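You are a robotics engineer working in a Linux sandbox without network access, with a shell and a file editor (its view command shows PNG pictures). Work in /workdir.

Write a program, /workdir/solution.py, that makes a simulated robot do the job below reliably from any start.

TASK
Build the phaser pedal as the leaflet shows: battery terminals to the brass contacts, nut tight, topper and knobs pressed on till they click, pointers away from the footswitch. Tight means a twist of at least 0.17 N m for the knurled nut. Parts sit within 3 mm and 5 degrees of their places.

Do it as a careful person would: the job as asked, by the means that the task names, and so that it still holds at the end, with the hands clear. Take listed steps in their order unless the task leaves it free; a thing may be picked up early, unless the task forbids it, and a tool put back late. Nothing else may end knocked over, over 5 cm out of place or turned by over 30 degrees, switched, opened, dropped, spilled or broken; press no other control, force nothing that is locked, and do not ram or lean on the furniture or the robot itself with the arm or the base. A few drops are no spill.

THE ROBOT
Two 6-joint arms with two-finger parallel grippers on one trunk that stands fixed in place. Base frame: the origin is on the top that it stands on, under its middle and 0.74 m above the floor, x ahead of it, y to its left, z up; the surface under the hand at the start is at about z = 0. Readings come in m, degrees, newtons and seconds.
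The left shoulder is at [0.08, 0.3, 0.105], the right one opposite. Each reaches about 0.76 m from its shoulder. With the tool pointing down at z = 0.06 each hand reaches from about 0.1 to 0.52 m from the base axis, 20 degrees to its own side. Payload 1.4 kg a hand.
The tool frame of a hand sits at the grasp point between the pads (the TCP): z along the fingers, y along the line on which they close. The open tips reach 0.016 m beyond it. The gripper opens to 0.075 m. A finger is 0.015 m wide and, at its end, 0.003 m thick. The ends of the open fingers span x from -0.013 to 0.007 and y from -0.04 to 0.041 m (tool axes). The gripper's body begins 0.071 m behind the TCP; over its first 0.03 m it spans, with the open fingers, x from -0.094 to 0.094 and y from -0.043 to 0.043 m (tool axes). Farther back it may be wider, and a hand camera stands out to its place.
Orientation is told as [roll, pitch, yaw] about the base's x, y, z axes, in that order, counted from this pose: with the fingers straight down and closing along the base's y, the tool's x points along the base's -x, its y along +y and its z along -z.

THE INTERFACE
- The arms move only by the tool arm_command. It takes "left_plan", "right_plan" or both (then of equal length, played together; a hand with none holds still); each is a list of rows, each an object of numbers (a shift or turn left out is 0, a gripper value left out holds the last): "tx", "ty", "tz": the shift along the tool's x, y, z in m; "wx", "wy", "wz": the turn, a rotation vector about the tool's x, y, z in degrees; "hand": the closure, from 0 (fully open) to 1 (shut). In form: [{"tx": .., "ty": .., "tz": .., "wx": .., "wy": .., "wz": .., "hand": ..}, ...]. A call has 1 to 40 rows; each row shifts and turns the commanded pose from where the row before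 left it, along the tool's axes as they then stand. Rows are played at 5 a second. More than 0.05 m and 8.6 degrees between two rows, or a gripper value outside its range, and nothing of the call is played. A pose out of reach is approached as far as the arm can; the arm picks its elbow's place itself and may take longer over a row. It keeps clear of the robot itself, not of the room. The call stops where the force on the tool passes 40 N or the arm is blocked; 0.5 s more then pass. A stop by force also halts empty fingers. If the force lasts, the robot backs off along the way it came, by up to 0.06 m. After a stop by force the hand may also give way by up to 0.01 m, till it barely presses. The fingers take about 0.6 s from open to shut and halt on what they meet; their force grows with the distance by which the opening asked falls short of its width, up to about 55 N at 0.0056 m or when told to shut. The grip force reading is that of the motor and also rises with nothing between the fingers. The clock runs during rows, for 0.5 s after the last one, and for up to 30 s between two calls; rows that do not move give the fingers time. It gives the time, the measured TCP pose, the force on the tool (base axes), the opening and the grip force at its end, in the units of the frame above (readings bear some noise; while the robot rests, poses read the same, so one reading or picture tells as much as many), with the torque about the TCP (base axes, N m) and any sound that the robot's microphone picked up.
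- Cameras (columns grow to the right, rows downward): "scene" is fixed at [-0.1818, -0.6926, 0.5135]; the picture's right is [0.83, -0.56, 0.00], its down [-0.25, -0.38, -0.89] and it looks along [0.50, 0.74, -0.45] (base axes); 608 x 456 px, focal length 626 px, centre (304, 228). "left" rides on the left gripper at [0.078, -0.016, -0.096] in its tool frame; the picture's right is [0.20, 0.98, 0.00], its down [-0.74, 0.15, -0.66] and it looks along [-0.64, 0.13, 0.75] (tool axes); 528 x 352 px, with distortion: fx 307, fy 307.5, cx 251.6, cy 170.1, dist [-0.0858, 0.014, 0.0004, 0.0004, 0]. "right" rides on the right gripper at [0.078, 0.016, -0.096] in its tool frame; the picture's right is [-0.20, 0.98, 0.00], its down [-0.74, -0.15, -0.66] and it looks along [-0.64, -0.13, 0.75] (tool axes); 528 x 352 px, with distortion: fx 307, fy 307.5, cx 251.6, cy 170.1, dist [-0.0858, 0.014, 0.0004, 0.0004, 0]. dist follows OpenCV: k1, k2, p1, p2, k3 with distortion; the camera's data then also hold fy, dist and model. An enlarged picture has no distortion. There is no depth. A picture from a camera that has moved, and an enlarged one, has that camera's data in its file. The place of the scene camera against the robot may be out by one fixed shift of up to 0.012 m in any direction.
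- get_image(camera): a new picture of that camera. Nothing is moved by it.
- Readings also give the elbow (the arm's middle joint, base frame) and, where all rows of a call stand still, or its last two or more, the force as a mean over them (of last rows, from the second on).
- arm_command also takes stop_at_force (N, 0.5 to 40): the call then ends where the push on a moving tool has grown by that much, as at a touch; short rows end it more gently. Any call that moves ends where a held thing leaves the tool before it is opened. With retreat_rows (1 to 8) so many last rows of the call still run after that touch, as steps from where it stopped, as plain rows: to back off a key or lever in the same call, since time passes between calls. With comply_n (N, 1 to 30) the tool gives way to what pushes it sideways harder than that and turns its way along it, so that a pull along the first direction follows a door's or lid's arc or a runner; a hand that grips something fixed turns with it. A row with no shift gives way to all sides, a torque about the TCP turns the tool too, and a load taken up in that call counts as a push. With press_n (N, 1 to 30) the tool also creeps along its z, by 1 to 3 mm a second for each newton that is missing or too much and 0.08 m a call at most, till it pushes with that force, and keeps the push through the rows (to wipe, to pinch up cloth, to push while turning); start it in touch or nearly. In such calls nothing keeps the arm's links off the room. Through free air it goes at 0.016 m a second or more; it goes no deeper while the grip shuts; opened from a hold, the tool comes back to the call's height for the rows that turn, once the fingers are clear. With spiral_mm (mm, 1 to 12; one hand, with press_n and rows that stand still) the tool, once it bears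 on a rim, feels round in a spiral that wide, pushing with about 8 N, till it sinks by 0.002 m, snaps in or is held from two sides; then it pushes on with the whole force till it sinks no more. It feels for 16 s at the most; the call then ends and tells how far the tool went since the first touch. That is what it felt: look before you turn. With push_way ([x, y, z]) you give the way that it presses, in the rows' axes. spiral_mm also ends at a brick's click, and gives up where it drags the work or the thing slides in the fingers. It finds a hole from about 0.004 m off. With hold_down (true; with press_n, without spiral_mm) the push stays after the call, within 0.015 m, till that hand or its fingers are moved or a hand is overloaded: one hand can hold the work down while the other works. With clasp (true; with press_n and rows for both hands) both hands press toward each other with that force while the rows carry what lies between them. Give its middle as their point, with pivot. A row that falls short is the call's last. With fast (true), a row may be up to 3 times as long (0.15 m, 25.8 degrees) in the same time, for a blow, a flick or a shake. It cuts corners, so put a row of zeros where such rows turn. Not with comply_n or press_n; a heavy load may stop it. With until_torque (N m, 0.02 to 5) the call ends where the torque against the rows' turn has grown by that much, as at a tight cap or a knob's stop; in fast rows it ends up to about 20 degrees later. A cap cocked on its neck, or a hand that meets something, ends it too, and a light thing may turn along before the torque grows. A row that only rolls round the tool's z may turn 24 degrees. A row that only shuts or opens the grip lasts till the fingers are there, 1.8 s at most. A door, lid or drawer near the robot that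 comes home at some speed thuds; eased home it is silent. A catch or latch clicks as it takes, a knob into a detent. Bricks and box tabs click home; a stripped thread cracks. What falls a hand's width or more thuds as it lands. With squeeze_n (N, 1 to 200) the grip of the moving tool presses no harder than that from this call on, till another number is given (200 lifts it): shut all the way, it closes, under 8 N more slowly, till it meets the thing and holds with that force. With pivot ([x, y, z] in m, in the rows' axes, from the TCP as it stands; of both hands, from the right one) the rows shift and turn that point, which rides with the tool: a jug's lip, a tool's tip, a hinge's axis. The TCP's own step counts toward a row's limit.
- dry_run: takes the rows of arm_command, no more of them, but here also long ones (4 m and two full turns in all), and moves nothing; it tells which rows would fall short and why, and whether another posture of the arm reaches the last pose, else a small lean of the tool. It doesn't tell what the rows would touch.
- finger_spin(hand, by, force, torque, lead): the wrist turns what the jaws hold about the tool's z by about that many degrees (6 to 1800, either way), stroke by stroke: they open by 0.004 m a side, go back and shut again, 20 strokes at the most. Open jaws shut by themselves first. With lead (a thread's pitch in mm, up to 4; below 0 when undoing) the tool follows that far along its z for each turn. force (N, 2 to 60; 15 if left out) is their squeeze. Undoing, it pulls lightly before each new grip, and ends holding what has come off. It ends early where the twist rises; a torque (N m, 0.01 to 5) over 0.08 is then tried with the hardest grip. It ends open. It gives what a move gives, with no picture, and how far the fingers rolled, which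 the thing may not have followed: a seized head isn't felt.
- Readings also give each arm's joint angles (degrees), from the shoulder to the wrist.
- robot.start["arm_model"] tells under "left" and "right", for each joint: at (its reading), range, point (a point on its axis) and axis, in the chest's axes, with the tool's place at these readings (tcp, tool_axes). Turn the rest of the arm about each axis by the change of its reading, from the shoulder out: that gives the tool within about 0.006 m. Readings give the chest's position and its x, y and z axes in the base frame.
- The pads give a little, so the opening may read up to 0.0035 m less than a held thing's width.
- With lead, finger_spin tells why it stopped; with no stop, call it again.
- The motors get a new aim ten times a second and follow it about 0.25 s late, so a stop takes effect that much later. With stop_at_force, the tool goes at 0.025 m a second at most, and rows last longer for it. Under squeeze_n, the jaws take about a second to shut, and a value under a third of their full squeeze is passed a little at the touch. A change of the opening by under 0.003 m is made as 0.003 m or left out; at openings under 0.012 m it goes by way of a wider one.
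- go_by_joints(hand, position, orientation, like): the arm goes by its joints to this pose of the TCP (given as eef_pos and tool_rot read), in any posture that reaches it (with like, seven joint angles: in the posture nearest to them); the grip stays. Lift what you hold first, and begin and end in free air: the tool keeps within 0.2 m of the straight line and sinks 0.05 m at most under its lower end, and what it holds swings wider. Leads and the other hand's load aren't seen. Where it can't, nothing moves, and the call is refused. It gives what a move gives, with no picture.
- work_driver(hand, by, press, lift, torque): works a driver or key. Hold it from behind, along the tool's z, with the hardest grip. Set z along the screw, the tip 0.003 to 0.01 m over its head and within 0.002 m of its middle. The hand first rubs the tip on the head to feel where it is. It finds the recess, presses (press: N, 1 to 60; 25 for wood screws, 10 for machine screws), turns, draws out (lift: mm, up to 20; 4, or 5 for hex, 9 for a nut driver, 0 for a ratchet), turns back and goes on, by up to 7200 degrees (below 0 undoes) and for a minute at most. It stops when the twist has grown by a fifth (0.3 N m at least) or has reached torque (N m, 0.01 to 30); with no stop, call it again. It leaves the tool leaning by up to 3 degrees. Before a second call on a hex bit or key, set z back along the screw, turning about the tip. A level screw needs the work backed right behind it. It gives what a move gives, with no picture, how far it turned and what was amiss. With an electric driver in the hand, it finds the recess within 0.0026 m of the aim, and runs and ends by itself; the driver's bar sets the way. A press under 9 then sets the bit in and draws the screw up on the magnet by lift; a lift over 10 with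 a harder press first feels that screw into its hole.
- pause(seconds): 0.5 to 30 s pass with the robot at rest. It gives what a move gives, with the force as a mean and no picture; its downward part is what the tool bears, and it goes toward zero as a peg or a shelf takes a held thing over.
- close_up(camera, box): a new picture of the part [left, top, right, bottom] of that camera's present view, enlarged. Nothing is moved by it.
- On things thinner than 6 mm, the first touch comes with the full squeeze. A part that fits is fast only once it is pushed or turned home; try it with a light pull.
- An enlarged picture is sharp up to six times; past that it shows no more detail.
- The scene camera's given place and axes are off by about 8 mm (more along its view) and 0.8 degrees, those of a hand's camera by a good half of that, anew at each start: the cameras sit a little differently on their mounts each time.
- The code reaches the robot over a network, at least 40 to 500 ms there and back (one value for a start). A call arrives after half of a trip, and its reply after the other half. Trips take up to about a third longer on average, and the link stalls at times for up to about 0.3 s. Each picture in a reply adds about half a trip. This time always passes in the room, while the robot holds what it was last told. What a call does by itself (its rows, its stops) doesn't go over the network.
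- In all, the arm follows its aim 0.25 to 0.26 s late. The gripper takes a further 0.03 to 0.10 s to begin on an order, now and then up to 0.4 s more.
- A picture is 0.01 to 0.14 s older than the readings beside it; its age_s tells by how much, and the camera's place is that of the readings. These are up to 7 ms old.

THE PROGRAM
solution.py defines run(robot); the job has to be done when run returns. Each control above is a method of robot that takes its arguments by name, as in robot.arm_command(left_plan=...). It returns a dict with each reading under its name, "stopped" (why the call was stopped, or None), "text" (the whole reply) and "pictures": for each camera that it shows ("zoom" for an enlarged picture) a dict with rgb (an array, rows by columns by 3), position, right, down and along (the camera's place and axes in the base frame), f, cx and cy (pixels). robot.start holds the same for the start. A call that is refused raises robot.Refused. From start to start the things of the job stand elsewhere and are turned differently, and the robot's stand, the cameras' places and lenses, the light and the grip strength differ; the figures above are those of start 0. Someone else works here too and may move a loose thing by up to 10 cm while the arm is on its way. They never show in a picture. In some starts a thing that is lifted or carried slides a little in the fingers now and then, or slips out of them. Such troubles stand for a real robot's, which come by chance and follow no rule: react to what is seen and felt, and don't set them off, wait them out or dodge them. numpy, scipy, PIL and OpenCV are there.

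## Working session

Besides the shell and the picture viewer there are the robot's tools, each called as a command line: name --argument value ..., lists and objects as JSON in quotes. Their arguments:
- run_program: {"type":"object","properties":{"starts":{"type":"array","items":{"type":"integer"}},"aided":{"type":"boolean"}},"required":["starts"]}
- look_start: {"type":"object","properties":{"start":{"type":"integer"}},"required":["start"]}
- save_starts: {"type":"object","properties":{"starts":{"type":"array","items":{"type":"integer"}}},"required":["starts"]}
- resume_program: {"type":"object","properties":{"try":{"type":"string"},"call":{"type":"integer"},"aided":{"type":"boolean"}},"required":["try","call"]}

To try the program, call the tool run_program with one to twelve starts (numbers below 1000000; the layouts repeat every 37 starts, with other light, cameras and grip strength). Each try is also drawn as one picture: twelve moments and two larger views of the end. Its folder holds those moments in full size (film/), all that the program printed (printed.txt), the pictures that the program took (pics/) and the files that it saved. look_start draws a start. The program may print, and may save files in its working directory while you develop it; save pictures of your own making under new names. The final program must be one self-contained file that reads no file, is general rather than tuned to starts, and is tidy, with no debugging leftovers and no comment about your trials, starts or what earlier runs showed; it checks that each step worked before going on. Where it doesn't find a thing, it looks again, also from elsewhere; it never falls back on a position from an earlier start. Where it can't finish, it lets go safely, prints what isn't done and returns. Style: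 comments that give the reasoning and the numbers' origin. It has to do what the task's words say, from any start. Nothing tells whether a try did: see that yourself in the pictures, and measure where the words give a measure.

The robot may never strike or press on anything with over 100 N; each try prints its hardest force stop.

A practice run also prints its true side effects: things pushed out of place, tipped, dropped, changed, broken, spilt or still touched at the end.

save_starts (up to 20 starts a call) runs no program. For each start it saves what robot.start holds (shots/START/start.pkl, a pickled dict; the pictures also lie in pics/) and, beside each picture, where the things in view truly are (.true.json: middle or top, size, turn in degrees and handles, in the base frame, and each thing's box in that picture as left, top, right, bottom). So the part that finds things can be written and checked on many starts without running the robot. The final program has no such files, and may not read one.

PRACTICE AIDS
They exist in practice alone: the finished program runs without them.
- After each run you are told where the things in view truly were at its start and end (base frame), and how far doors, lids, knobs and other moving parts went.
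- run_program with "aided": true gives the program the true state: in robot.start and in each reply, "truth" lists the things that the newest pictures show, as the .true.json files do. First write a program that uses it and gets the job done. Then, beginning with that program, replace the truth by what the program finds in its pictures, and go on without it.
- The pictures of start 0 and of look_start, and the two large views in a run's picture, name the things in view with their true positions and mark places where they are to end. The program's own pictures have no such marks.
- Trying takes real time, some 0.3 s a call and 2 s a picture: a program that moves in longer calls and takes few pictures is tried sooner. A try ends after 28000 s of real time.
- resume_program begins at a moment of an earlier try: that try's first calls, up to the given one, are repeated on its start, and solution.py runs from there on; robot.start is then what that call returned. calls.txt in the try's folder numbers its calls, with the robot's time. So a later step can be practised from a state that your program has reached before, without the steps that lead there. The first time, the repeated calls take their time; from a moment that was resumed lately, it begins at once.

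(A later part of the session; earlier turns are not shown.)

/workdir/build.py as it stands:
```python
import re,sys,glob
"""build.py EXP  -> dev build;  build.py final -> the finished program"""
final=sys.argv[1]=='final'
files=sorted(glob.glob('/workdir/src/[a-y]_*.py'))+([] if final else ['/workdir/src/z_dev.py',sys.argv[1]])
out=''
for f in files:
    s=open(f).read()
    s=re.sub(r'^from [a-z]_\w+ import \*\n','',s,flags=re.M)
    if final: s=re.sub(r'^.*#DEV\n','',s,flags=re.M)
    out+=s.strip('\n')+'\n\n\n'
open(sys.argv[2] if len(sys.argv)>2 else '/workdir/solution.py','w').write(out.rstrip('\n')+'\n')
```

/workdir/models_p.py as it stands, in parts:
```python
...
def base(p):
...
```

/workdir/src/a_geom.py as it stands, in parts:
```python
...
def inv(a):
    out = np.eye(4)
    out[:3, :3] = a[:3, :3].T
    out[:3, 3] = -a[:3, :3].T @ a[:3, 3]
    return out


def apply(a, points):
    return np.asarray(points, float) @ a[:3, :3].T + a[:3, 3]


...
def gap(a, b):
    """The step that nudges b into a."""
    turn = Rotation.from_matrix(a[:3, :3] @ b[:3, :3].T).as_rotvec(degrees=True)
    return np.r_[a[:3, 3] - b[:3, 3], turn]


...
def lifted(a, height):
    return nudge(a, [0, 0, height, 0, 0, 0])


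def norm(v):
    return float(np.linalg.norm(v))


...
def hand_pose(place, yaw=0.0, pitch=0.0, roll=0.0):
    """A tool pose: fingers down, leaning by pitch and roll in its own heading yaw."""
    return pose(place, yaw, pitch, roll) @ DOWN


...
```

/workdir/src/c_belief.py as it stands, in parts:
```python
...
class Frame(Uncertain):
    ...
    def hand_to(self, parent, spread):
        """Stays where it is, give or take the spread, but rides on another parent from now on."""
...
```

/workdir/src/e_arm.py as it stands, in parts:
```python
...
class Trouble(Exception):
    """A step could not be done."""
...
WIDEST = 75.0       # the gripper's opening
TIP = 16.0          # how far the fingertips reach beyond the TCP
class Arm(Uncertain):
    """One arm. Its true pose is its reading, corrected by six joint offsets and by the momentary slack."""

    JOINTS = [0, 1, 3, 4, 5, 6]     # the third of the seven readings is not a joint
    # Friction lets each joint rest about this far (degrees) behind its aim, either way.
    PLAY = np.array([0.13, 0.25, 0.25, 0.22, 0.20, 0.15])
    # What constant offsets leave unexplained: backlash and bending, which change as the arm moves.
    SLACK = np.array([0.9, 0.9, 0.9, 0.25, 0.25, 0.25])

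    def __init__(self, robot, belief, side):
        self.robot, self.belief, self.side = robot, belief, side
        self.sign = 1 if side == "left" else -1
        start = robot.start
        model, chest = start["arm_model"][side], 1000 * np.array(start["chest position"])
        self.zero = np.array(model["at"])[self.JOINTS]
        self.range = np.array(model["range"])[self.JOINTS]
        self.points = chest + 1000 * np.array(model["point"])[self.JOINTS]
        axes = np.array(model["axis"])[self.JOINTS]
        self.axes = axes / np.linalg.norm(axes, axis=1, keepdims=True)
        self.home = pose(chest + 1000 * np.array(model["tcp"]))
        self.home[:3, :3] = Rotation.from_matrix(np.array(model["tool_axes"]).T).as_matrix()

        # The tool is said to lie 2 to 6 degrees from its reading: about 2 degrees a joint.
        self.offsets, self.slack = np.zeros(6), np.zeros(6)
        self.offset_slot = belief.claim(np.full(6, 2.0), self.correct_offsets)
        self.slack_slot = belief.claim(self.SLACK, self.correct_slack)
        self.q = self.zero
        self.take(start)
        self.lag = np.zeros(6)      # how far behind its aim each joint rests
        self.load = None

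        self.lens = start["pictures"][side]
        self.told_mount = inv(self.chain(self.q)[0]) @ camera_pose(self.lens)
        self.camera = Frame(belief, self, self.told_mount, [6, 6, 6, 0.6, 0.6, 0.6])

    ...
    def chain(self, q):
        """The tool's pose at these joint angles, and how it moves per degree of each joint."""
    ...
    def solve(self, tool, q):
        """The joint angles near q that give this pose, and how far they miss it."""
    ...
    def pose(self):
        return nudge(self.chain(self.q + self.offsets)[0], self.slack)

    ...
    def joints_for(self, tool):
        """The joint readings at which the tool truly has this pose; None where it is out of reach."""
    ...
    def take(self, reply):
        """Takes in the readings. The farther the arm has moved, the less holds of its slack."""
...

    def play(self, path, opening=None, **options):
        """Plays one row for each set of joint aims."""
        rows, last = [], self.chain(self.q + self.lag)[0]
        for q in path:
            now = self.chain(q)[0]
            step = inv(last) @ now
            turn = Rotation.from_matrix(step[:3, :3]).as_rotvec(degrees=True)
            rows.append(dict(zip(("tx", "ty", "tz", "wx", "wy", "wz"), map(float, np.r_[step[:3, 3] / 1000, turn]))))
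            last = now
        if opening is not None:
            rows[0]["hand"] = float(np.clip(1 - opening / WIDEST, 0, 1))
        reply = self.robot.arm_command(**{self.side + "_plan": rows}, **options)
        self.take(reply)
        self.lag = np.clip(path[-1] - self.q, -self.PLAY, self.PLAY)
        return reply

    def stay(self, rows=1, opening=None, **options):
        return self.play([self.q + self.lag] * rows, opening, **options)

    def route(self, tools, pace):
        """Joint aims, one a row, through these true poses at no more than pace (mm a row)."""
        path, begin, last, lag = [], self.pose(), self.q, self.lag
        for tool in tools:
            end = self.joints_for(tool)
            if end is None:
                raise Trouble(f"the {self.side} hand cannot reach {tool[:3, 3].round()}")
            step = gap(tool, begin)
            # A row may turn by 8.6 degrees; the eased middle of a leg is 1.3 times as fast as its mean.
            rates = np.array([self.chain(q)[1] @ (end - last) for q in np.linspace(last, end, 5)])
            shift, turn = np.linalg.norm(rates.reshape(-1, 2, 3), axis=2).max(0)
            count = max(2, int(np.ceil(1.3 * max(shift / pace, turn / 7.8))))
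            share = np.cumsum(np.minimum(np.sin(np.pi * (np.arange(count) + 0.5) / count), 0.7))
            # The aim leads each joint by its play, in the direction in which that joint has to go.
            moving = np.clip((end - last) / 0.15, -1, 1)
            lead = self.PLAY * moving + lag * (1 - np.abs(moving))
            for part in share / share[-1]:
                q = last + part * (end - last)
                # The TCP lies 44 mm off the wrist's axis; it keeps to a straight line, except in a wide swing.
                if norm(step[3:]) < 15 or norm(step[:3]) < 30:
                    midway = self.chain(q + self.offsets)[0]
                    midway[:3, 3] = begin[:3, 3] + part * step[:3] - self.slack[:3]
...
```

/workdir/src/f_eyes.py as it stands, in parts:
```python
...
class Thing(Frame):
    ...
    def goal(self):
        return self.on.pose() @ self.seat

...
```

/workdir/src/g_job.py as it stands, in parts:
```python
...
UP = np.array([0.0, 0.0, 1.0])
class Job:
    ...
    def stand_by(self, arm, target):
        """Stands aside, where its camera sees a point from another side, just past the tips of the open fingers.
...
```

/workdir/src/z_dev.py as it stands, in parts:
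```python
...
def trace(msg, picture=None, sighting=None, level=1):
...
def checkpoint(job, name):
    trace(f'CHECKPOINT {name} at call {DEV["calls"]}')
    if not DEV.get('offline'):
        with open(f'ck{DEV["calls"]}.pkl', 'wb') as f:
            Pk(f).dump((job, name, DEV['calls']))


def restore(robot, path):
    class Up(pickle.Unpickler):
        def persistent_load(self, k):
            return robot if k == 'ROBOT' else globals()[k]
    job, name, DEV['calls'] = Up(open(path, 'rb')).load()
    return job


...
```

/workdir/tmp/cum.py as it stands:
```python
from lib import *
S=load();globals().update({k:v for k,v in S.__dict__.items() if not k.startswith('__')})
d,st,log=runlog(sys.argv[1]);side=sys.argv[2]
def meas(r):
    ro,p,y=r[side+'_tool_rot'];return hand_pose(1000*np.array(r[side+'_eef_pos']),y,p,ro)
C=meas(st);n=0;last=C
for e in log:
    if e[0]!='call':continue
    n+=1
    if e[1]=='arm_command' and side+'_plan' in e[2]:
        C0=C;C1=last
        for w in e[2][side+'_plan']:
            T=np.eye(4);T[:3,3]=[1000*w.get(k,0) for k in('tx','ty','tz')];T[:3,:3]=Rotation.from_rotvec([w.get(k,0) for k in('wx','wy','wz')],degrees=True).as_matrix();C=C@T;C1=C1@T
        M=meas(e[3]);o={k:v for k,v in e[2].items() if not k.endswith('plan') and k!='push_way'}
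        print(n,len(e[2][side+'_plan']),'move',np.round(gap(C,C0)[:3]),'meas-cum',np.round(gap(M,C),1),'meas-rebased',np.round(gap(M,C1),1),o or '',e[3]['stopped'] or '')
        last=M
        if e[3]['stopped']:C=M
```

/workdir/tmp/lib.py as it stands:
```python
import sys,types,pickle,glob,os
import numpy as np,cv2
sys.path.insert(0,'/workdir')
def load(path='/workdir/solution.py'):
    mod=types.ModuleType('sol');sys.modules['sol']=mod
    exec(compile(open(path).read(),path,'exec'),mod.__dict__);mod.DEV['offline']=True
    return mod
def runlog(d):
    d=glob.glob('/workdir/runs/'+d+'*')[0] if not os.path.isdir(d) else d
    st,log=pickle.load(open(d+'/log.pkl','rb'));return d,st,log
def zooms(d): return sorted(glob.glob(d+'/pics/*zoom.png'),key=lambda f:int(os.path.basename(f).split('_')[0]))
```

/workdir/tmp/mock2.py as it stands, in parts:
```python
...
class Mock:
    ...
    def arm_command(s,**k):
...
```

```bash
cd /workdir/tmp; python3 cum.py 014_start1 left | cut -c1-200; python3 cum.py 015_start1 right | cut -c1-200;  python3 cum.py 018_start1 right | cut -c1-200
```

```text
1 12 move [-220.  -80.   43.] meas-cum [ 2.6 -1.   0.8 -0.7 -0.3  0.1] meas-rebased [ 2.6 -1.   0.8 -0.7 -0.3  0.1]  
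7 10 move [  20. -188.   -8.] meas-cum [-0.4  3.4  1.6  0.4  0.2  0.3] meas-rebased [-3.5  4.5 -1.5  1.1  0.5  0.1]  
10 11 move [ 41. 171.   1.] meas-cum [-0.7  0.2 -1.   0.3  0.4 -0.3] meas-rebased [ 0.6 -3.4 -3.7 -0.1  0.2 -0.6]  
23 14 move [ -6.  50. -43.] meas-cum [-1.   1.   1.1  0.3  0.1  0.2] meas-rebased [-0.3  0.5  1.8  0.  -0.3  0.5]  
25 7 move [  0.   1. -58.] meas-cum [ 0.4 -0.2  2.4  0.2 -0.4  0.1] meas-rebased [ 1.5 -1.5  1.3 -0.2 -0.5 -0.2]  
27 3 move [ -1.   0. -19.] meas-cum [ 0.2  0.5  1.1  0.4 -0.1  0.1] meas-rebased [-0.3  0.7 -1.2  0.3  0.3  0. ]  
29 3 move [-1. -0.  2.] meas-cum [ 0.4 -0.   0.3  0.4  0.1  0.1] meas-rebased [ 0.2 -0.6 -0.8 -0.1  0.2  0. ]  
31 1 move [0. 0. 0.] meas-cum [ 0.4 -0.4  0.1  0.1  0.2  0.2] meas-rebased [ 0.  -0.4 -0.2 -0.3  0.1  0.1] {'squeeze_n': 25.0} 
33 18 move [  94. -305.   89.] meas-cum [-0.7  0.2  1.5 -0.3  0.1  0. ] meas-rebased [-2.6  0.4  2.2 -0.4 -0.1 -0.2]  
36 8 move [  4.   1. -70.] meas-cum [-1.8 -0.9  1.9 -0.3 -0.  -0.2] meas-rebased [-1.  -0.7  0.4  0.1 -0.1 -0.2]  
39 3 move [ 2.  2. -5.] meas-cum [-3.  -0.1 -2.8  0.4  0.7 -0.1] meas-rebased [-1.2  0.9 -4.7  0.7  0.7  0.2]  
42 3 move [ 1. -1. -0.] meas-cum [-3.9  0.7 -3.5  0.6  0.8  0.2] meas-rebased [-0.9  0.8 -0.6  0.1  0.1  0.2]  
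45 3 move [ 1. -0. -3.] meas-cum [-1.6 -0.7  1.3 -0.2  0.2 -0.1] meas-rebased [ 2.3 -1.4  4.8 -0.7 -0.6 -0.2]  
48 3 move [-3. -1. -2.] meas-cum [-0.7  1.  -1.   0.1  0.3 -0.2] meas-rebased [ 0.9  1.7 -2.3  0.3  0.1 -0.1]  
51 3 move [-2. -1.  1.] meas-cum [ 1.   1.  -1.1 -0.1  0.2  0. ] meas-rebased [ 1.7 -0.  -0.  -0.3 -0.1  0.2]  
54 4 move [-0.  1. -6.] meas-cum [ 0.2  0.8 -0.8  0.1  0.3 -0. ] meas-rebased [-0.8 -0.2  0.2  0.3  0.1 -0. ]  
57 7 move [0. 0. 0.] meas-cum [ 0.2  0.8 -1.6 -0.5 -0.   0. ] meas-rebased [ 0.   0.  -0.8 -0.6 -0.4  0. ] {'press_n': 5} 
60 1 move [0. 0. 0.] meas-cum [ 0.1  1.3 -1.1 -0.4 -0.   0. ] meas-rebased [-0.1  0.5  0.5  0.1 -0.   0. ]  
61 4 move [-2. -1. 76.] meas-cum [  0.1  -1.2 -13.2   0.1   0.3  -0.2] meas-rebased [  0.1  -3.1 -12.1   0.5   0.4  -0.2]  
64 38 move [-44. 323.   5.] meas-cum [-1.1  0.1 -9.5  0.2  0.4 -0.3] meas-rebased [-2.2  1.2  2.8  0.1  0.1 -0.1]  
66 7 move [  0.   4. -62.] meas-cum [-1.1  1.2 -7.9  0.3 -0.2  0.3] meas-rebased [ 0.4  0.9  1.6  0.1 -0.5  0.6]  
68 3 move [ -2.  -2. -20.] meas-cum [-0.8  2.1 -8.3  0.2 -0.1  0.4] meas-rebased [ 0.2  0.8 -0.4 -0.1  0.1  0.1]  
70 3 move [ 1. -0.  4.] meas-cum [ -1.3   0.8 -10.3  -0.1   0.2   0.1] meas-rebased [-0.4 -1.2 -2.  -0.3  0.3 -0.3]  
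72 3 move [1. 0. 1.] meas-cum [ -2.3   0.1 -10.7  -0.1   0.3  -0.1] meas-rebased [-1.  -0.7 -0.5  0.1  0.1 -0.1]  
74 1 move [0. 0. 0.] meas-cum [-1.6  0.2 -9.6 -0.   0.2  0. ] meas-rebased [ 0.7  0.1  1.1  0.  -0.1  0.1] {'squeeze_n': 25.0} 
76 40 move [  49. -290.   86.] meas-cum [-0.3  2.6 -8.3 -0.1 -0.2  0.4] meas-rebased [ 0.9  2.3  1.4 -0.1 -0.3  0.3]  
79 7 move [ -1.  -8. -70.] meas-cum [-0.2  1.6 -6.7 -0.1 -0.  -0.2] meas-rebased [-0.2 -0.8  1.6  0.   0.2 -0.5]  
82 3 move [-1.  1. -6.] meas-cum [ 0.1  1.1 -7.7  0.   0.2 -0.2] meas-rebased [ 0.3 -0.5 -1.   0.1  0.2 -0.1]  
85 3 move [-0.  1. -3.] meas-cum [-0.7  1.7 -9.4  0.2  0.4 -0.2] meas-rebased [-0.8  0.6 -1.7  0.2  0.3  0.1]  
88 3 move [ 1. -0.  1.] meas-cum [ -1.5   1.2 -10.5   0.3   0.5  -0.1] meas-rebased [-0.9 -0.5 -1.1  0.1  0.1  0. ]  
91 3 move [ 1. -0.  2.] meas-cum [ -1.5   1.4 -12.9   0.2   0.5   0. ] meas-rebased [ 0.1  0.2 -2.4 -0.1  0.   0.2]  
94 3 move [0. 1. 0.] meas-cum [-0.2  0.5 -9.4 -0.2  0.2  0.1] meas-rebased [ 1.3 -0.9  3.5 -0.4 -0.4  0. ]  
97 4 move [-1. -0. -9.] meas-cum [-0.4  1.2 -7.7 -0.  -0.2  0.1] meas-rebased [-0.2  0.7  1.7  0.2 -0.4  0. ]  
100 7 move [0. 0. 0.] meas-cum [-1.3  0.3 -8.3 -0.3 -0.4  0. ] meas-rebased [-0.9 -0.9 -0.6 -0.3 -0.2 -0.1] {'press_n': 5} 
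103 1 move [0. 0. 0.] meas-cum [-1.3  1.9 -8.2 -0.1 -0.3  0.1] meas-rebased [0.  1.6 0.1 0.2 0.1 0.1]  
104 4 move [-1.  0. 77.] meas-cum [ -0.4   0.1 -22.5   0.3   0.3   0. ] meas-rebased [  1.3  -2.  -14.3   0.4   0.6  -0.1]  
107 23 move [ 29. 277.   8.] meas-cum [ -0.8  -0.4 -18.8   0.1   0.2  -0.4] meas-rebased [-0.3 -0.4  2.4 -0.2 -0.2 -0.4]  
109 7 move [  0.   3. -64.] meas-cum [ -1.3   0.6 -16.7   0.6  -0.1   0.2] meas-rebased [-0.4  0.9  2.1  0.4 -0.3  0.6]  
111 3 move [ -2.  -1. -16.] meas-cum [ -2.1   0.5 -16.3   0.3  -0.2   0.2] meas-rebased [-0.8 -0.3  0.3 -0.3 -0.  -0. ]  
113 3 move [ 1. -0.  2.] meas-cum [ -1.8   0.4 -19.2   0.1   0.2   0.2] meas-rebased [ 0.3 -0.1 -2.9 -0.2  0.4 -0. ]  
115 3 move [-1. -0.  3.] meas-cum [ -1.6   0.7 -21.1   0.1   0.2   0.2] meas-rebased [ 0.2  0.3 -1.8 -0.1  0.   0. ]  
117 1 move [0. 0. 0.] meas-cum [ -1.2   0.3 -18.8  -0.1   0.1   0.1] meas-rebased [ 0.4 -0.4  2.3 -0.1 -0.2 -0.1] {'squeeze_n': 25.0} 
119 18 move [ -75. -286.   86.] meas-cum [ -1.3   0.1 -18.   -0.2  -0.1   0.2] meas-rebased [-0.6 -0.2  0.4 -0.1 -0.2  0.1]  
122 7 move [  1.  -4. -68.] meas-cum [ -1.3   1.7 -16.7  -0.1  -0.1   0.1] meas-rebased [-0.2  1.8  1.3  0.1  0.1 -0.1]  
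125 3 move [-1. -1. -6.] meas-cum [ -0.8   2.4 -16.3   0.   -0.3  -0. ] meas-rebased [ 0.6  0.8  0.4  0.1 -0.2 -0.1]  
128 3 move [ 2.  1. -4.] meas-cum [ -1.6   0.9 -18.2  -0.   -0.   -0.2] meas-rebased [-0.8 -1.6 -1.9 -0.1  0.3 -0.1]  
131 3 move [ 2. -0.  4.] meas-cum [ -2.4   1.4 -21.    0.2   0.4  -0.2] meas-rebased [-0.8  0.5 -2.9  0.2  0.4  0. ]  
134 3 move [-0.  1.  0.] meas-cum [ -2.2   0.5 -21.4   0.2   0.3  -0.1] meas-rebased [ 0.2 -0.8 -0.4  0.1 -0.1  0.1]  
137 3 move [-0. -0. -8.] meas-cum [ -2.1   0.8 -16.6   0.4   0.    0.1] meas-rebased [ 0.1  0.2  4.7  0.1 -0.3  0.2]  
140 7 move [0. 0. 0.] meas-cum [ -1.8   0.4 -19.   -0.   -0.3   0. ] meas-rebased [ 0.3 -0.4 -2.4 -0.4 -0.3 -0.1] {'press_n': 5} 
143 1 move [0. 0. 0.] meas-cum [ -2.1   0.7 -18.2  -0.   -0.3   0. ] meas-rebased [-0.3  0.3  0.8  0.   0.   0. ]  
144 4 move [-0.  1. 73.] meas-cum [ -0.7   0.5 -32.    0.3   0.    0.1] meas-rebased [  1.8  -0.2 -13.8   0.4   0.3   0.1]  
147 13 move [  9. 230.   7.] meas-cum [ -1.7   0.4 -30.1   0.2   0.5  -0.1] meas-rebased [-0.4 -0.2  0.7 -0.1  0.5 -0.2]  
149 4 move [  1.  -0. -35.] meas-cum [ -0.9  -0.1 -27.5  -0.2  -0.1  -0.1] meas-rebased [ 1.1 -0.5  2.7 -0.4 -0.6 -0.1]  
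151 6 move [ -1.   0. -48.] meas-cum [ -0.5  -0.5 -26.4  -0.2   0.   -0.2] meas-rebased [ 0.3 -0.3  1.1 -0.   0.1 -0.1]  
153 3 move [-1.  0.  0.] meas-cum [ -2.3   0.3 -29.2  -0.    0.6  -0.3] meas-rebased [-1.9  0.8 -2.9  0.2  0.5 -0.1]  
155 3 move [ 1. -1.  4.] meas-cum [ -1.8   1.1 -29.9  -0.1   0.2  -0. ] meas-rebased [ 0.5  0.8 -0.6 -0.1 -0.3  0.3]  
157 1 move [0. 0. 0.] meas-cum [ -1.7   0.7 -29.5   0.1   0.1  -0.2] meas-rebased [ 0.1 -0.4  0.4  0.3 -0.1 -0.2] {'squeeze_n': 25.0} 
159 14 move [  53. -229.   84.] meas-cum [ -0.5  -0.  -31.1   0.2  -0.   -0.1] meas-rebased [ 1.9 -0.3 -1.   0.  -0.2  0.2]  
162 6 move [  6.  -5. -50.] meas-cum [ -2.1   0.9 -28.3  -0.1  -0.   -0. ] meas-rebased [-1.6  0.8  2.8 -0.3 -0.   0. ]  
165 3 move [ -3.  -1. -10.] meas-cum [ -2.2   2.2 -30.1   0.3   0.   -0.1] meas-rebased [-0.1  1.4 -1.8  0.5  0.1 -0. ]  
168 5 move [-0. -0. -9.] meas-cum [ -0.8   1.4 -29.5   0.4  -0.   -0.2] meas-rebased [ 1.4 -0.9  0.6  0.1 -0.1 -0.1]  
171 7 move [0. 0. 0.] meas-cum [ -1.2   1.1 -29.7   0.1  -0.2  -0.2] meas-rebased [-0.4 -0.3 -0.2 -0.3 -0.2 -0. ] {'press_n': 5} 
174 1 move [0. 0. 0.] meas-cum [ -1.    1.4 -29.1   0.2  -0.2  -0.2] meas-rebased [ 0.2  0.3  0.6  0.1 -0.   0. ]  
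175 4 move [ 1.  1. 68.] meas-cum [ -1.3  -0.1 -39.3   0.5   0.1  -0.2] meas-rebased [  0.   -1.3 -10.1   0.3   0.3  -0. ]  
178 11 move [-146.  183.   53.] meas-cum [ -0.8   1.6 -36.3   0.3   0.2   0.1] meas-rebased [-0.2  1.7  1.2 -0.2  0.1  0.3]  
1 9 move [ -69. -165.    4.] meas-cum [0.1 0.9 0.7 0.1 0.1 0.6] meas-rebased [0.1 0.9 0.7 0.1 0.1 0.6]  
3 7 move [ -1.  -1. -68.] meas-cum [ 1.   0.8  3.3  0.5 -0.3  0.4] meas-rebased [ 0.9 -0.2  2.5  0.3 -0.4 -0.1]  
5 3 move [  0.   0. -16.] meas-cum [ 1.5  0.6  2.7  0.5 -0.3  0.3] meas-rebased [ 0.4 -0.3 -0.6  0.1  0.1 -0.1]  
7 1 move [0. 0. 0.] meas-cum [ 1.1  0.4  2.7  0.5 -0.3  0.4] meas-rebased [-0.4 -0.2  0.  -0.   0.   0.1] {'squeeze_n': 50} 
9 12 move [ 22. 168.  85.] meas-cum [ 0.5 -0.8  3.9  0.7 -0.7  0.4] meas-rebased [ 1.1 -0.6 -0.4  0.2 -0.4  0. ]  
12 3 move [  1.  -1. -14.] meas-cum [ 0.5 -0.2  6.7  0.9 -0.3  0.6] meas-rebased [-0.1  0.4  2.7  0.1  0.4  0.1]  
15 3 move [ 0.  0. -5.] meas-cum [-0.5 -0.9  3.   0.4  0.1  0.2] meas-rebased [-1.  -0.8 -3.7 -0.5  0.4 -0.4]  
18 3 move [ 0.  0. -6.] meas-cum [-0.  -0.5  6.3  0.6 -0.4  0.2] meas-rebased [ 0.5  0.4  3.3  0.3 -0.5  0. ]  
21 3 move [ -0.  -0. -10.] meas-cum [ 0.9 -0.2  4.8  0.4 -0.3  0.5] meas-rebased [ 0.9  0.1 -1.5 -0.2  0.1  0.3]  
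24 3 move [ 1. -1. -0.] meas-cum [0.1 0.8 3.8 0.4 0.1 0.4] meas-rebased [-0.9  1.  -1.  -0.   0.4 -0.2]  
27 7 move [0. 0. 0.] meas-cum [0.2 0.7 2.2 0.5 0.1 0.4] meas-rebased [ 0.1 -0.1 -1.6  0.1 -0.  -0. ] {'press_n': 4} 
2 4 move [0. 0. 0.] meas-cum [-0.7  0.4  0.3 -0.  -0.   0.1] meas-rebased [-0.7  0.4  0.3 -0.  -0.   0.1]  
3 26 move [-1.  0.  2.] meas-cum [ 0.5  1.2 -7.2 -0.3 -0.1 -0.3] meas-rebased [ 1.2  0.8 -7.5 -0.3 -0.1 -0.4]  
6 3 move [-0. -1.  6.] meas-cum [  0.   -0.2 -10.3  -0.4  -0.3  -0.3] meas-rebased [-0.4 -1.4 -3.1 -0.1 -0.1 -0. ]  
7 1 move [0. 0. 0.] meas-cum [ 0.2  0.5 -7.4 -0.3 -0.2 -0.2] meas-rebased [0.2 0.7 2.9 0.1 0.1 0.1] {'squeeze_n': 20} 
8 31 move [-0.  1.  2.] meas-cum [  0.   -0.1 -12.8   1.1  -0.6   0. ] meas-rebased [-0.2 -0.7 -5.4  1.4 -0.4  0.2] {'press_n': 8, 'until_torque': 0.3} 
11 4 move [0. 0. 0.] meas-cum [  0.4  -0.2 -11.9   1.3  -0.5  -0.1] meas-rebased [ 0.4 -0.1  0.9  0.2  0.1 -0.1]  
12 30 move [-1.  1.  5.] meas-cum [ -5.3  20.3 -19.4   4.7   0.4   0.5] meas-rebased [-5.7 20.7 -7.5  3.4  0.9  0.6]  
15 5 move [  7. -24.   4.] meas-cum [  2.2   8.4 -24.6   2.1  -0.9  -0.1] meas-rebased [  7.3 -11.7  -3.1  -2.6  -1.3  -0.6]  
16 1 move [0. 0. 0.] meas-cum [  6.8  13.7 -25.2   3.2  -1.8   0. ] meas-rebased [ 4.6  5.3 -0.6  1.1 -1.   0.2] {'squeeze_n': 20} 
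17 30 move [-11.   8.   4.] meas-cum [  4.5  -2.5 -28.5   0.8   5.5 145.4] meas-rebased [ -2.1 -16.   -3.4  -2.8   2.3 145.5] {'press_n': 8, 'until_torque': 0.3} stopped in row 11 (right hand): the to
20 4 move [0. 0. 0.] meas-cum [ 0.6  0.  -0.2  0.1 -0.1 -0.2] meas-rebased [ 0.6  0.  -0.2  0.1 -0.1 -0.2]  
21 11 move [ 1. 16.  8.] meas-cum [ 0.   0.9 -3.5  0.1  0.2 -0.7] meas-rebased [-0.6  0.9 -3.4 -0.   0.3 -0.5]  
24 3 move [-2. -1. -1.] meas-cum [ 1.2  1.2 -3.4  0.   0.1 -0.5] meas-rebased [ 1.2  0.3  0.1 -0.  -0.1  0.2]  
25 1 move [0. 0. 0.] meas-cum [ 1.3  1.3 -2.7  0.3  0.1 -0.5] meas-rebased [ 0.1  0.1  0.7  0.2  0.  -0. ] {'squeeze_n': 20} 
26 31 move [-0.  1.  1.] meas-cum [  0.1   0.7 -10.3   1.2   0.2   0.2] meas-rebased [-1.2 -0.6 -7.5  1.   0.1  0.7] {'press_n': 8, 'until_torque': 0.3} 
29 4 move [0. 0. 0.] meas-cum [ 1.   1.1 -9.3  1.6  0.1  0.2] meas-rebased [ 0.9  0.4  1.   0.4 -0.1 -0. ]  
30 29 move [-1. -1.  8.] meas-cum [  0.1  17.  -16.2   4.3  -0.   -0. ] meas-rebased [-1.  16.1 -6.9  2.7 -0.1 -0.2]  
33 4 move [  4. -18.   5.] meas-cum [  2.6  13.5 -22.5   3.3  -0.1  -0.4] meas-rebased [ 2.5 -3.1 -5.  -1.1 -0.  -0.4]  
34 1 move [0. 0. 0.] meas-cum [  4.5  11.2 -22.5   2.8  -0.7   0.1] meas-rebased [ 1.9 -2.3  0.  -0.5 -0.6  0.4] {'squeeze_n': 20} 
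35 29 move [-5.  5.  4.] meas-cum [ -1.7  21.3 -27.6   6.5   0.7   0.6] meas-rebased [-6.1 10.3 -5.2  3.7  1.4  0.6] {'press_n': 8, 'until_torque': 0.3} 
38 4 move [0. 0. 0.] meas-cum [  5.3  23.7 -27.    7.   -0.7   0.2] meas-rebased [ 7.   2.4  0.6  0.5 -1.4 -0.5]  
39 29 move [ -0. -11.   9.] meas-cum [  8.5  50.5 -34.2  12.   -2.5   1.5] meas-rebased [ 3.2 27.8 -5.8  5.  -1.9  1.2]  
```

```bash
cd /workdir/tmp; cat lagfit.py; python3 lagfit.py 2>&1 | tail -30
```

```text
from lib import *
S=load()
D=[]
for run in ('014_start1','014_start8'):
    d,st,log=runlog(run)
    class Rb: start=st
    b=S.Belief();A={h:S.Arm(Rb,b,h) for h in('left','right')};aim={h:A[h].q for h in A};seg={h:0 for h in A}
    for e in log:
        if e[0]!='call' or e[1]!='arm_command':continue
        _,name,k,r=e;h='left' if 'left_plan' in k else 'right';a=A[h];T=a.chain(aim[h])[0]
        for row in k[h+'_plan']:
            M=np.eye(4);M[:3,3]=[1000*row[x] for x in('tx','ty','tz')];M[:3,:3]=S.Rotation.from_rotvec([row[x] for x in('wx','wy','wz')],degrees=True).as_matrix();T=T@M
            aim[h]=a.solve(T,aim[h])[0]
        a.take(r)
        if 'press_n' in k: seg[h]=1
        J=a.chain(a.q)[1];Jn=np.r_[np.degrees(J[:3])/1000,J[3:]]
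        tau=Jn.T@np.r_[r[h+'_force'],r[h+'_moment']]
        if not seg[h]: D.append((run,h,aim[h]-a.q,tau))
for run,h,e,tau in D[:24]: print(run[-1],h[0],e,tau)
E=np.array([x[2] for x in D]);Tq=np.array([x[3] for x in D]);G=[x[0]+x[1] for x in D]
for j in range(6):
    X=np.c_[Tq[:,j],np.array([[g==u for u in sorted(set(G))] for g in G])];c=np.linalg.lstsq(X,E[:,j],rcond=None)[0]
    print(j,c,'rms',(E[:,j]-X@c).std().round(3),'sd e',E[:,j].std().round(3),'sd tau',Tq[:,j].std().round(3))
1 l [ 0.57 -0.08  0.26  0.41  0.47  0.4 ] [-0.09 -0.1  -0.31 -0.13  0.05 -0.04]
1 l [ 0.23  0.27 -0.04 -0.7  -0.02 -0.05] [-0.11  0.06  0.37  0.33  0.05 -0.02]
1 l [-0.14 -0.27 -0.05 -0.15 -0.1   0.17] [-0.03 -0.12 -0.5  -0.28  0.03 -0.03]
1 r [ 0.06 -0.45  0.38  0.3   0.43  0.28] [-0.06 -0.13 -0.14  0.07  0.05 -0.06]
1 r [-0.03  0.08  0.14 -0.34 -0.11 -0.24] [-0.24  0.47  1.57  0.88  0.16 -0.09]
1 r [-0.09 -0.45  0.52 -0.26 -0.22 -0.1 ] [ 0.19 -0.11 -0.54 -0.32 -0.16  0.04]
1 l [-0.04  0.08  0.14 -0.44 -0.25 -0.27] [-0.07  0.03  0.25  0.24 -0.    0.04]
1 l [-0.26  0.35  0.28 -0.34 -0.32 -0.33] [ 0.    0.06  0.17  0.12 -0.03  0.06]
1 l [-0.16 -0.02  0.22 -0.3  -0.42 -0.26] [ 0.14 -0.23 -0.37  0.03 -0.02  0.02]
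1 l [-0.18 -0.3   0.26 -0.15 -0.3  -0.3 ] [ 0.1  -0.25 -1.31 -1.01  0.05 -0.15]
1 l [-0.04 -0.35  0.28 -0.12 -0.02 -0.26] [-0.14  0.03 -0.12 -0.22  0.12 -0.05]
1 l [ 0.04  0.43 -0.37  0.18  0.26 -0.02] [-0.45  0.14  0.55  0.58  0.16  0.  ]
1 l [-0.22  0.46 -0.36  0.14  0.12  0.02] [ 0.05  0.7   0.75  0.45 -0.09  0.12]
1 l [-0.19 -0.53  0.24 -0.48  0.34 -0.11] [ 0.41 -0.63 -1.   -0.81 -0.08 -0.06]
1 l [-0.21 -0.38 -0.2  -0.35  0.33 -0.36] [ 0.45  0.6   1.13  0.98 -0.25  0.14]
1 l [-0.11  0.08  0.17 -0.25  0.28 -0.06] [ 0.11  0.67  0.8   0.51 -0.14  0.08]
1 l [ 0.05  0.09 -0.42  0.06  0.18  0.22] [ 0.27  0.04  0.66  0.79 -0.12  0.06]
1 l [ 0.25  0.12 -0.44  0.33  0.24  0.24] [-0.09  0.33  0.57  0.45  0.01  0.06]
1 l [ 0.15 -0.21  0.18 -0.24  0.21  0.15] [ 0.14 -0.66 -1.02 -0.82 -0.02 -0.11]
1 r [-0.08  0.11  0.2  -0.62  0.17  0.28] [ 0.34  0.03  0.47  0.41 -0.22  0.  ]
1 r [-0.11  0.35  0.33 -0.43 -0.16 -0.26] [-0.24 -0.37 -0.29  0.05  0.03  0.03]
1 r [-0.06  0.72 -0.15 -0.18 -0.09 -0.29] [ 0.09 -0.19 -0.25 -0.03 -0.07  0.06]
1 r [-0.07  0.33 -0.14  0.02  0.   -0.11] [ 0.14 -0.17 -0.02  0.08 -0.13  0.01]
1 r [ 0.03  0.15 -0.85  0.72 -0.15  0.02] [ 0.19  0.87  1.28  0.62  0.04 -0.1 ]
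0 [-0.41  0.   -0.02 -0.08 -0.16] rms 0.163 sd e 0.183 sd tau 0.2
1 [ 0.03 -0.02 -0.18  0.07 -0.02] rms 0.372 sd e 0.385 sd tau 0.432
2 [-0.13  0.01  0.01  0.04  0.09] rms 0.269 sd e 0.292 sd tau 0.875
3 [ 0.   -0.15 -0.09 -0.01 -0.  ] rms 0.295 sd e 0.302 sd tau 0.689
4 [-0.07  0.06 -0.08 -0.   -0.03] rms 0.229 sd e 0.235 sd tau 0.102
5 [-0.29 -0.05 -0.05 -0.08 -0.17] rms 0.234 sd e 0.238 sd tau 0.082
```

```bash
cd /workdir; python3 - <<'E'
s=open('src/e_arm.py').read()
a=s.index('    def play(self, path, opening=None')
new='''    def play(self, path, opening=None, **options):
        """Plays one row for each set of joint aims. Rows count from the last aim, not from where the arm is."""
        rows, last = [], self.chain(self.aim)[0]
        for q in path:
            now = self.chain(q)[0]
            step = inv(last) @ now
            turn = Rotation.from_matrix(step[:3, :3]).as_rotvec(degrees=True)
            rows.append(dict(zip(("tx", "ty", "tz", "wx", "wy", "wz"), map(float, np.r_[step[:3, 3] / 1000, turn]))))
            last = now
        if opening is not None:
            rows[0]["hand"] = float(np.clip(1 - opening / WIDEST, 0, 1))
        reply = self.robot.arm_command(**{self.side + "_plan": rows}, **options)
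        self.take(reply)
        self.aim = self.q if reply["stopped"] else path[-1]
        return reply

    def run(self, path, opening=None, **options):
        """Plays a path of any length and comes to rest."""
        path = path + path[-1:]
        for first in range(0, len(path), 40):
            reply = self.play(path[first:first + 40], opening, **options)
            if reply["stopped"]:
                break
        return reply

    def stay(self, rows=1, opening=None, **options):
        return self.play([self.aim] * rows, opening, **options)

    def route(self, tools, pace):
        """Joint aims, one a row, through these true poses at no more than pace (mm a row)."""
        path, begin, last, lag = [], self.pose(), self.q, self.aim - self.q
        for tool in tools:
            end = self.joints_for(tool)
            if end is None:
                raise Trouble(f"the {self.side} hand cannot reach {tool[:3, 3].round()}")
            step = gap(tool, begin)
            # The aim leads each joint by its play, in the direction in which that joint has to go.
            moving = np.clip((end - last) / 0.15, -1, 1)
            lead = self.PLAY * moving + np.clip(lag, -self.PLAY, self.PLAY) * (1 - np.abs(moving))
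            # A row may turn by 8.6 degrees; the eased middle of a leg is 1.3 times as fast as its mean.
            rates = np.array([self.chain(q)[1] @ (end + lead - last - lag) for q in np.linspace(last, end, 5)])
            shift, turn = np.linalg.norm(rates.reshape(-1, 2, 3), axis=2).max(0)
            count = max(2, int(np.ceil(1.3 * max(shift / pace, turn / 7.8))))
            share = np.cumsum(np.minimum(np.sin(np.pi * (np.arange(count) + 0.5) / count), 0.7))
            for part in share / share[-1]:
                q = last + part * (end - last)
                # The TCP lies 44 mm off the wrist's axis; it keeps to a straight line, except in a wide swing.
                if norm(step[3:]) < 15 or norm(step[:3]) < 30:
                    midway = self.chain(q + self.offsets)[0]
                    midway[:3, 3] = begin[:3, 3] + part * step[:3] - self.slack[:3]
                    q = self.solve(midway, q + self.offsets)[0] - self.offsets
                path.append(q + lag + (lead - lag) * part)
            begin, last, lag = tool, end, lead
        return path

    def go(self, *tools, pace=35.0, opening=None, **options):
        """Moves through these true poses in free air."""
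        reply = self.run(self.route(tools, pace), opening, **options)
        # More lag than friction explains is sag under a load; the next move makes up for it.
        self.aim = self.q + np.clip(self.aim - self.q, -1.5 * self.PLAY, 1.5 * self.PLAY)
        return reply

    def bearing(self, q, force):
        """By how much the joints' aims must lie beyond q for the tool to push straight down with this force."""
        return -force * np.degrees(self.chain(q + self.offsets)[1][2]) / 1000 / self.STIFFNESS

    def press(self, tool, force, rate=8.0, **options):
        """Aims so that the tool would push down with this force at that pose; the push grows by rate N a second."""
        q = self.joints_for(tool)
        if q is None:
            raise Trouble(f"the {self.side} hand cannot reach {tool[:3, 3].round()}")
        end = q + self.bearing(q, force)
        way = norm(gap(self.chain(end)[0], self.chain(self.aim)[0])[:3])
        return self.run(list(np.linspace(self.aim, end, 2 + int(5 * way / rate)))[1:], **options)

    def relax(self, opening=None):
        """Takes the push off, and only then opens the fingers."""
        rows = int(norm(gap(self.chain(self.q)[0], self.chain(self.aim)[0])[:3]) / 8)
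        if rows:
            self.run(list(np.linspace(self.aim, self.q, rows + 2))[1:])
        return self.run([self.q] * 2, opening)

    def roll(self, begin, by, twirl, force=0.0, **options):
        """Turns the tool about its own axis from the true pose begin, at twirl degrees a row, pushing with a force."""
        count = int(np.ceil(abs(by) / twirl)) + 1
        share = np.cumsum(np.r_[0, 0.5, np.ones(count - 2), 0.5])
        aims = [self.joints_for(begin @ pose(yaw=turn)) for turn in by * share / share[-1]]
        if any(q is None for q in aims):
            raise Trouble(f"the {self.side} hand cannot turn that far")
        lead = self.PLAY * np.clip(np.gradient(aims, axis=0) / 0.05, -1, 1)
        return self.run([q + ahead + self.bearing(q, force) for q, ahead in zip(aims, lead)],
                        fast=twirl > 8, **options)
'''
s=s[:a]+new
s=s.replace('''        self.lag = np.zeros(6)      # how far behind its aim each joint rests
''','''        self.aim = self.q
''')
s=s.replace('''    # What constant offsets''','''    # The joints are springs (N m a degree).
    STIFFNESS = np.array([2.5, 2.5, 2.5, 0.5, 0.3, 0.3])
    # What constant offsets''')
open('src/e_arm.py','w').write(s)
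E
cat > tmp/exp.py <<'E'
def main(robot):
    job = restore(robot, '/workdir/runs/015_start1/ck240.pkl')
    nut, arm = job.nut, job.arms[1]
    for a in job.arms: a.aim = a.q + a.lag
    arm.aim = arm.solve(lifted(arm.chain(arm.q)[0], -8), arm.q)[0]
    nut.hand_to(job.base, [.3, .3, .5, 1, 1, 2]); arm.load = None
    arm.relax(44)
    arm.go(lifted(arm.pose(), 40))
    job.stand_by(job.arms[0], nut.goal()[:3, 3] + 10 * UP)
    way = nut.pose()[:2, 3] - arm.points[0, :2]; mid = np.degrees(np.arctan2(way[1], way[0]))
    arm.stay(opening=0)
    out = []
    for yaw in (mid + 90, mid + 20, mid - 90):
        top = hand_pose(apply(job.base.pose(), [-15, 0, 47.5 + TIP]), yaw)
        arm.go(lifted(top, 30)); arm.go(lifted(top, 3), pace=10)
        for f in (0, 6, 12, 18, 24, 12, 0):
            r = arm.press(top, f, rate=20)
            out.append((f, arm.aim - arm.q, arm.chain(arm.q)[1], np.r_[r['right_force'], r['right_moment']]))
            trace(f'f {f} lag {arm.aim - arm.q} F {r["right_force"]} off {gap(arm.pose(), top)} {r["stopped"]}')
        arm.go(lifted(top, 30))
    pickle.dump(out, open('stiff.pkl', 'wb'))
    checkpoint(job, 'free')
E
python3 build.py tmp/exp.py
```

```text
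(no output)
```

resume_program --try "015_start1" --call 240 --aided true

```text
start 1: the program ran to its end; ended at 313 s after 35 calls; force stops 0; side effects: none; picture: runs/019_start1/film.png
truly, at the start (base frame, m): pedal base middle [0.302, -0.036, 0.034], turned -93.0 degrees; pedal jack middle [0.233, 0.246, 0.016], turned -68.0 degrees; pedal jack middle [0.284, 0.267, 0.016], turned -68.0 degrees; block battery middle [0.358, 0.253, 0.015], turned -68.0 degrees; phaser circuit board middle [0.278, 0.188, 0.032], turned -68.0 degrees; pedal shell middle [0.291, -0.143, 0.027], turned -90.0 degrees; knurled nut middle [0.231, -0.2, 0.011], turned 0.0 degrees; footswitch topper middle [0.261, -0.244, 0.013], turned 0.0 degrees; pointer knob middle [0.321, -0.245, 0.015], turned -90.0 degrees; teal band t-shirt middle [0.513, -0.271, 0.032], its own corners (two of the hem, then the upper outer ends) [[0.434, -0.275, 0.001], [0.506, -0.267, 0.001], [0.562, -0.369, 0.001], [0.458, -0.194, 0.001]], the middle of its top edge [0.597, -0.293, 0.005], 21% lying open; pedal electronics board middle [0.304, 0.231, 0.008], turned -68.0 degrees; pedal leaflet middle [0.595, 0.293, 0.133], turned -91.0 degrees; pedal hardware board middle [0.291, -0.183, 0.005], turned -90.0 degrees; lantern pane middle [0.363, 0.447, -0.217], turned -90.0 degrees; lantern pane middle [0.311, 0.447, -0.217], turned -90.0 degrees; lantern glass board middle [0.285, 0.355, -0.24], turned -90.0 degrees
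truly, at the end (base frame, m): pedal base middle [0.302, -0.036, 0.034], turned -93.0 degrees; pedal jack middle [0.331, -0.019, 0.017], turned 87.0 degrees; phaser circuit board middle [0.334, -0.038, 0.044], turned -93.0 degrees; pedal shell middle [0.302, -0.036, 0.028], turned -92.0 degrees; knurled nut middle [0.253, -0.034, 0.059], turned -1.0 degrees; footswitch topper middle [0.261, -0.244, 0.013], turned 0.0 degrees; pointer knob middle [0.291, -0.2, 0.015], turned -90.0 degrees; pointer knob middle [0.321, -0.245, 0.015], turned -90.0 degrees; pointer knob middle [0.351, -0.201, 0.015], turned -90.0 degrees; pedal hardware board middle [0.291, -0.182, 0.005], turned -90.0 degrees; pedal electronics board middle [0.304, 0.231, 0.008], turned -68.0 degrees; teal band t-shirt middle [0.513, -0.271, 0.032], its own corners (two of the hem, then the upper outer ends) [[0.434, -0.275, 0.001], [0.506, -0.267, 0.001], [0.562, -0.369, 0.001], [0.458, -0.194, 0.001]], the middle of its top edge [0.597, -0.293, 0.005], 21% lying open; pedal leaflet middle [0.595, 0.293, 0.133], turned -91.0 degrees
7] None
249 269.2 f 6 lag [ 0.03  1.07  0.46 -0.05 -0.91  0.4 ] F [0.8, 0.3, 4.8] off [ 0.04 -0.37  1.12  0.1  -0.09  0.37] None
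250 270.7 f 12 lag [ 0.12  1.83  0.99  0.   -1.69  0.39] F [2.1, 2.6, 8.5] off [ 0.23 -0.57  0.72  0.15 -0.01  0.27] None
251 272.2 f 18 lag [-0.03  2.57  1.64 -0.12 -2.47  0.24] F [-1.1, -0.8, 9.2] off [-0.86 -0.07  0.62  0.13  0.12  0.27] None
252 273.6 f 24 lag [ 0.05  3.27  2.25 -0.19 -3.25  0.32] F [-0.5, -1.2, 12.4] off [-0.76 -0.27  0.21  0.11  0.26  0.27] None
253 275.5 f 12 lag [-0.04  1.98  0.88  0.07 -1.6   0.32] F [1.1, 1.3, 7.1] off [-0.86  0.03  1.    0.29  0.    0.37] None
254 277.4 f 0 lag [-0.06  0.3  -0.08 -0.08 -0.23  0.21] F [-1.0, -0.1, 0.1] off [ 0.05 -0.46  1.51 -0.02 -0.27  0.27] None
258 284.7 f 0 lag [-0.14  0.04  0.34 -0.58  0.04 -0.17] F [0.0, -1.4, 0.5] off [-1.31  0.03  1.85 -0.14  0.15 -0.03] None
259 285.9 f 6 lag [-0.22  0.81  0.8  -0.93 -0.26 -0.15] F [0.2, 0.7, 3.3] off [-1.51  0.73  1.54 -0.04  0.13  0.07] None
260 287.2 f 12 lag [-0.08  1.56  1.29 -1.4  -0.5  -0.11] F [0.7, 1.2, 7.0] off [-1.11  0.33  1.24 -0.01  0.22 -0.03] None
261 288.5 f 18 lag [-0.15  2.16  1.88 -2.03 -0.81 -0.17] F [-1.4, -1.8, 8.2] off [-1.61  0.43  0.64 -0.18  0.37 -0.03] None
262 289.7 f 24 lag [-0.15  3.13  2.1  -2.23 -1.07 -0.17] F [1.3, 1.1, 12.9] off [-1.81  0.53  0.44  0.01  0.32 -0.03] None
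263 291.4 f 12 lag [-0.08  1.47  1.35 -1.51 -0.44 -0.11] F [-0.5, 0.3, 7.5] off [-1.31  0.23  1.04 -0.08  0.35 -0.03] None
264 293.1 f 0 lag [-0.13 -0.09  0.51 -0.75  0.09 -0.16] F [-0.7, -0.3, 0.2] off [-1.41  0.14  1.84 -0.21  0.27 -0.03] None
268 301.8 f 0 lag [-0.04  0.26  0.4  -0.28  0.07 -0.18] F [-0.4, 0.1, 0.6] off [ 0.52  1.08  3.21  0.3  -0.23 -0.14] None
269 303.2 f 6 lag [-0.03  1.01  0.38 -0.05  0.77 -0.17] F [1.4, 1.1, 5.1] off [-0.29 -0.33  0.43 -0.   -0.14 -0.13] None
270 304.7 f 12 lag [-0.03  1.73  0.96 -0.18  1.51 -0.07] F [-1.0, -0.8, 5.7] off [-0.19 -0.74  0.03 -0.14 -0.16 -0.03] None
271 306.1 f 18 lag [-0.08  2.44  1.55 -0.34  2.35 -0.32] F [0.5, 0.2, 11.0] off [-0.39 -0.54 -0.27 -0.22 -0.11 -0.23] None
272 307.6 f 24 lag [-0.04  3.15  2.14 -0.48  3.09 -0.27] F [0.9, 0.7, 14.0] off [ 0.01 -1.04 -0.67 -0.36 -0.13 -0.23] None
273 309.5 f 12 lag [ 0.06  1.7   0.96 -0.22  1.8  -0.17] F [0.6, 0.2, 6.9] off [-0.39 -0.53  0.12  0.03  0.08 -0.24] None
274 311.3 f 0 lag [-0.06  0.08  0.1  -0.26  0.27 -0.3 ] F [-0.5, -1.9, 1.1] off [-1.09  0.67  1.12  0.15  0.24 -0.24] None
real 89.05853772163391 cpu 0.912283308
```

```bash
cd /workdir; python3 - <<'E'
import pickle,numpy as np
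np.set_printoptions(precision=3,suppress=True,linewidth=200)
D=pickle.load(open('runs/019_start1/stiff.pkl','rb'))
T=np.array([-(np.r_[np.degrees(J[:3])/1000,J[3:]].T@w) for f,l,J,w in D]);L=np.array([d[1] for d in D])
Tz=np.array([-(np.degrees(J[2])/1000*w[2]) for f,l,J,w in D])
for j in range(6):
    for TT in (T,Tz):
        c=np.polyfit(L[:,j],TT[:,j],1);print(j,c,'N m/rad',round(np.degrees(c[0]),1),'rms',(TT[:,j]-np.polyval(c,L[:,j])).std().round(3),end=' | ')
    print()
f=np.array([d[0] for d in D]);print(np.polyfit(f,[d[3][2] for d in D],1))
for d in D: print(d[0],d[3])
E
```

```text
0 [0.077 0.018] N m/rad 4.4 rms 0.145 | 0 [0. 0.] N m/rad 0.0 rms 0.0 | 
1 [1.279 0.115] N m/rad 73.3 rms 0.307 | 1 [1.263 0.159] N m/rad 72.4 rms 0.304 | 
2 [1.311 0.142] N m/rad 75.1 rms 0.718 | 2 [1.291 0.135] N m/rad 74.0 rms 0.441 | 
3 [0.24  0.068] N m/rad 13.8 rms 0.276 | 3 [0.201 0.029] N m/rad 11.5 rms 0.046 | 
4 [0.174 0.003] N m/rad 9.9 rms 0.085 | 4 [0.183 0.003] N m/rad 10.5 rms 0.043 | 
5 [0.055 0.003] N m/rad 3.1 rms 0.053 | 5 [ 0.01 -0.  ] N m/rad 0.6 rms 0.002 | 
[0.498 1.006]
0 [ 0.5   0.9   2.6  -0.05  0.1   0.03]
6 [ 0.8   0.3   4.8   0.02  0.01 -0.04]
12 [ 2.1   2.6   8.5  -0.04  0.05 -0.04]
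18 [-1.1  -0.8   9.2   0.07  0.02  0.02]
24 [-0.5  -1.2  12.4   0.05  0.   -0.02]
12 [ 1.1   1.3   7.1  -0.04  0.12  0.01]
0 [-1.   -0.1   0.1   0.01  0.03 -0.02]
0 [ 0.   -1.4   0.5  -0.02  0.03  0.01]
6 [ 0.2   0.7   3.3  -0.02  0.03 -0.03]
12 [ 0.7   1.2   7.   -0.04 -0.04 -0.01]
18 [-1.4  -1.8   8.2   0.02 -0.08 -0.03]
24 [ 1.3   1.1  12.9  -0.08  0.02  0.01]
12 [-0.5   0.3   7.5  -0.04  0.    0.01]
0 [-0.7  -0.3   0.2  -0.03  0.02  0.01]
0 [-0.4   0.1   0.6  -0.04  0.   -0.03]
6 [ 1.4   1.1   5.1  -0.09  0.06  0.03]
12 [-1.   -0.8   5.7   0.06 -0.01  0.01]
18 [ 0.5   0.2  11.   -0.01  0.    0.  ]
24 [ 0.9   0.7  14.   -0.06  0.07 -0.01]
12 [ 0.6   0.2   6.9  -0.06  0.03  0.03]
0 [-0.5  -1.9   1.1   0.05  0.09  0.01]
```

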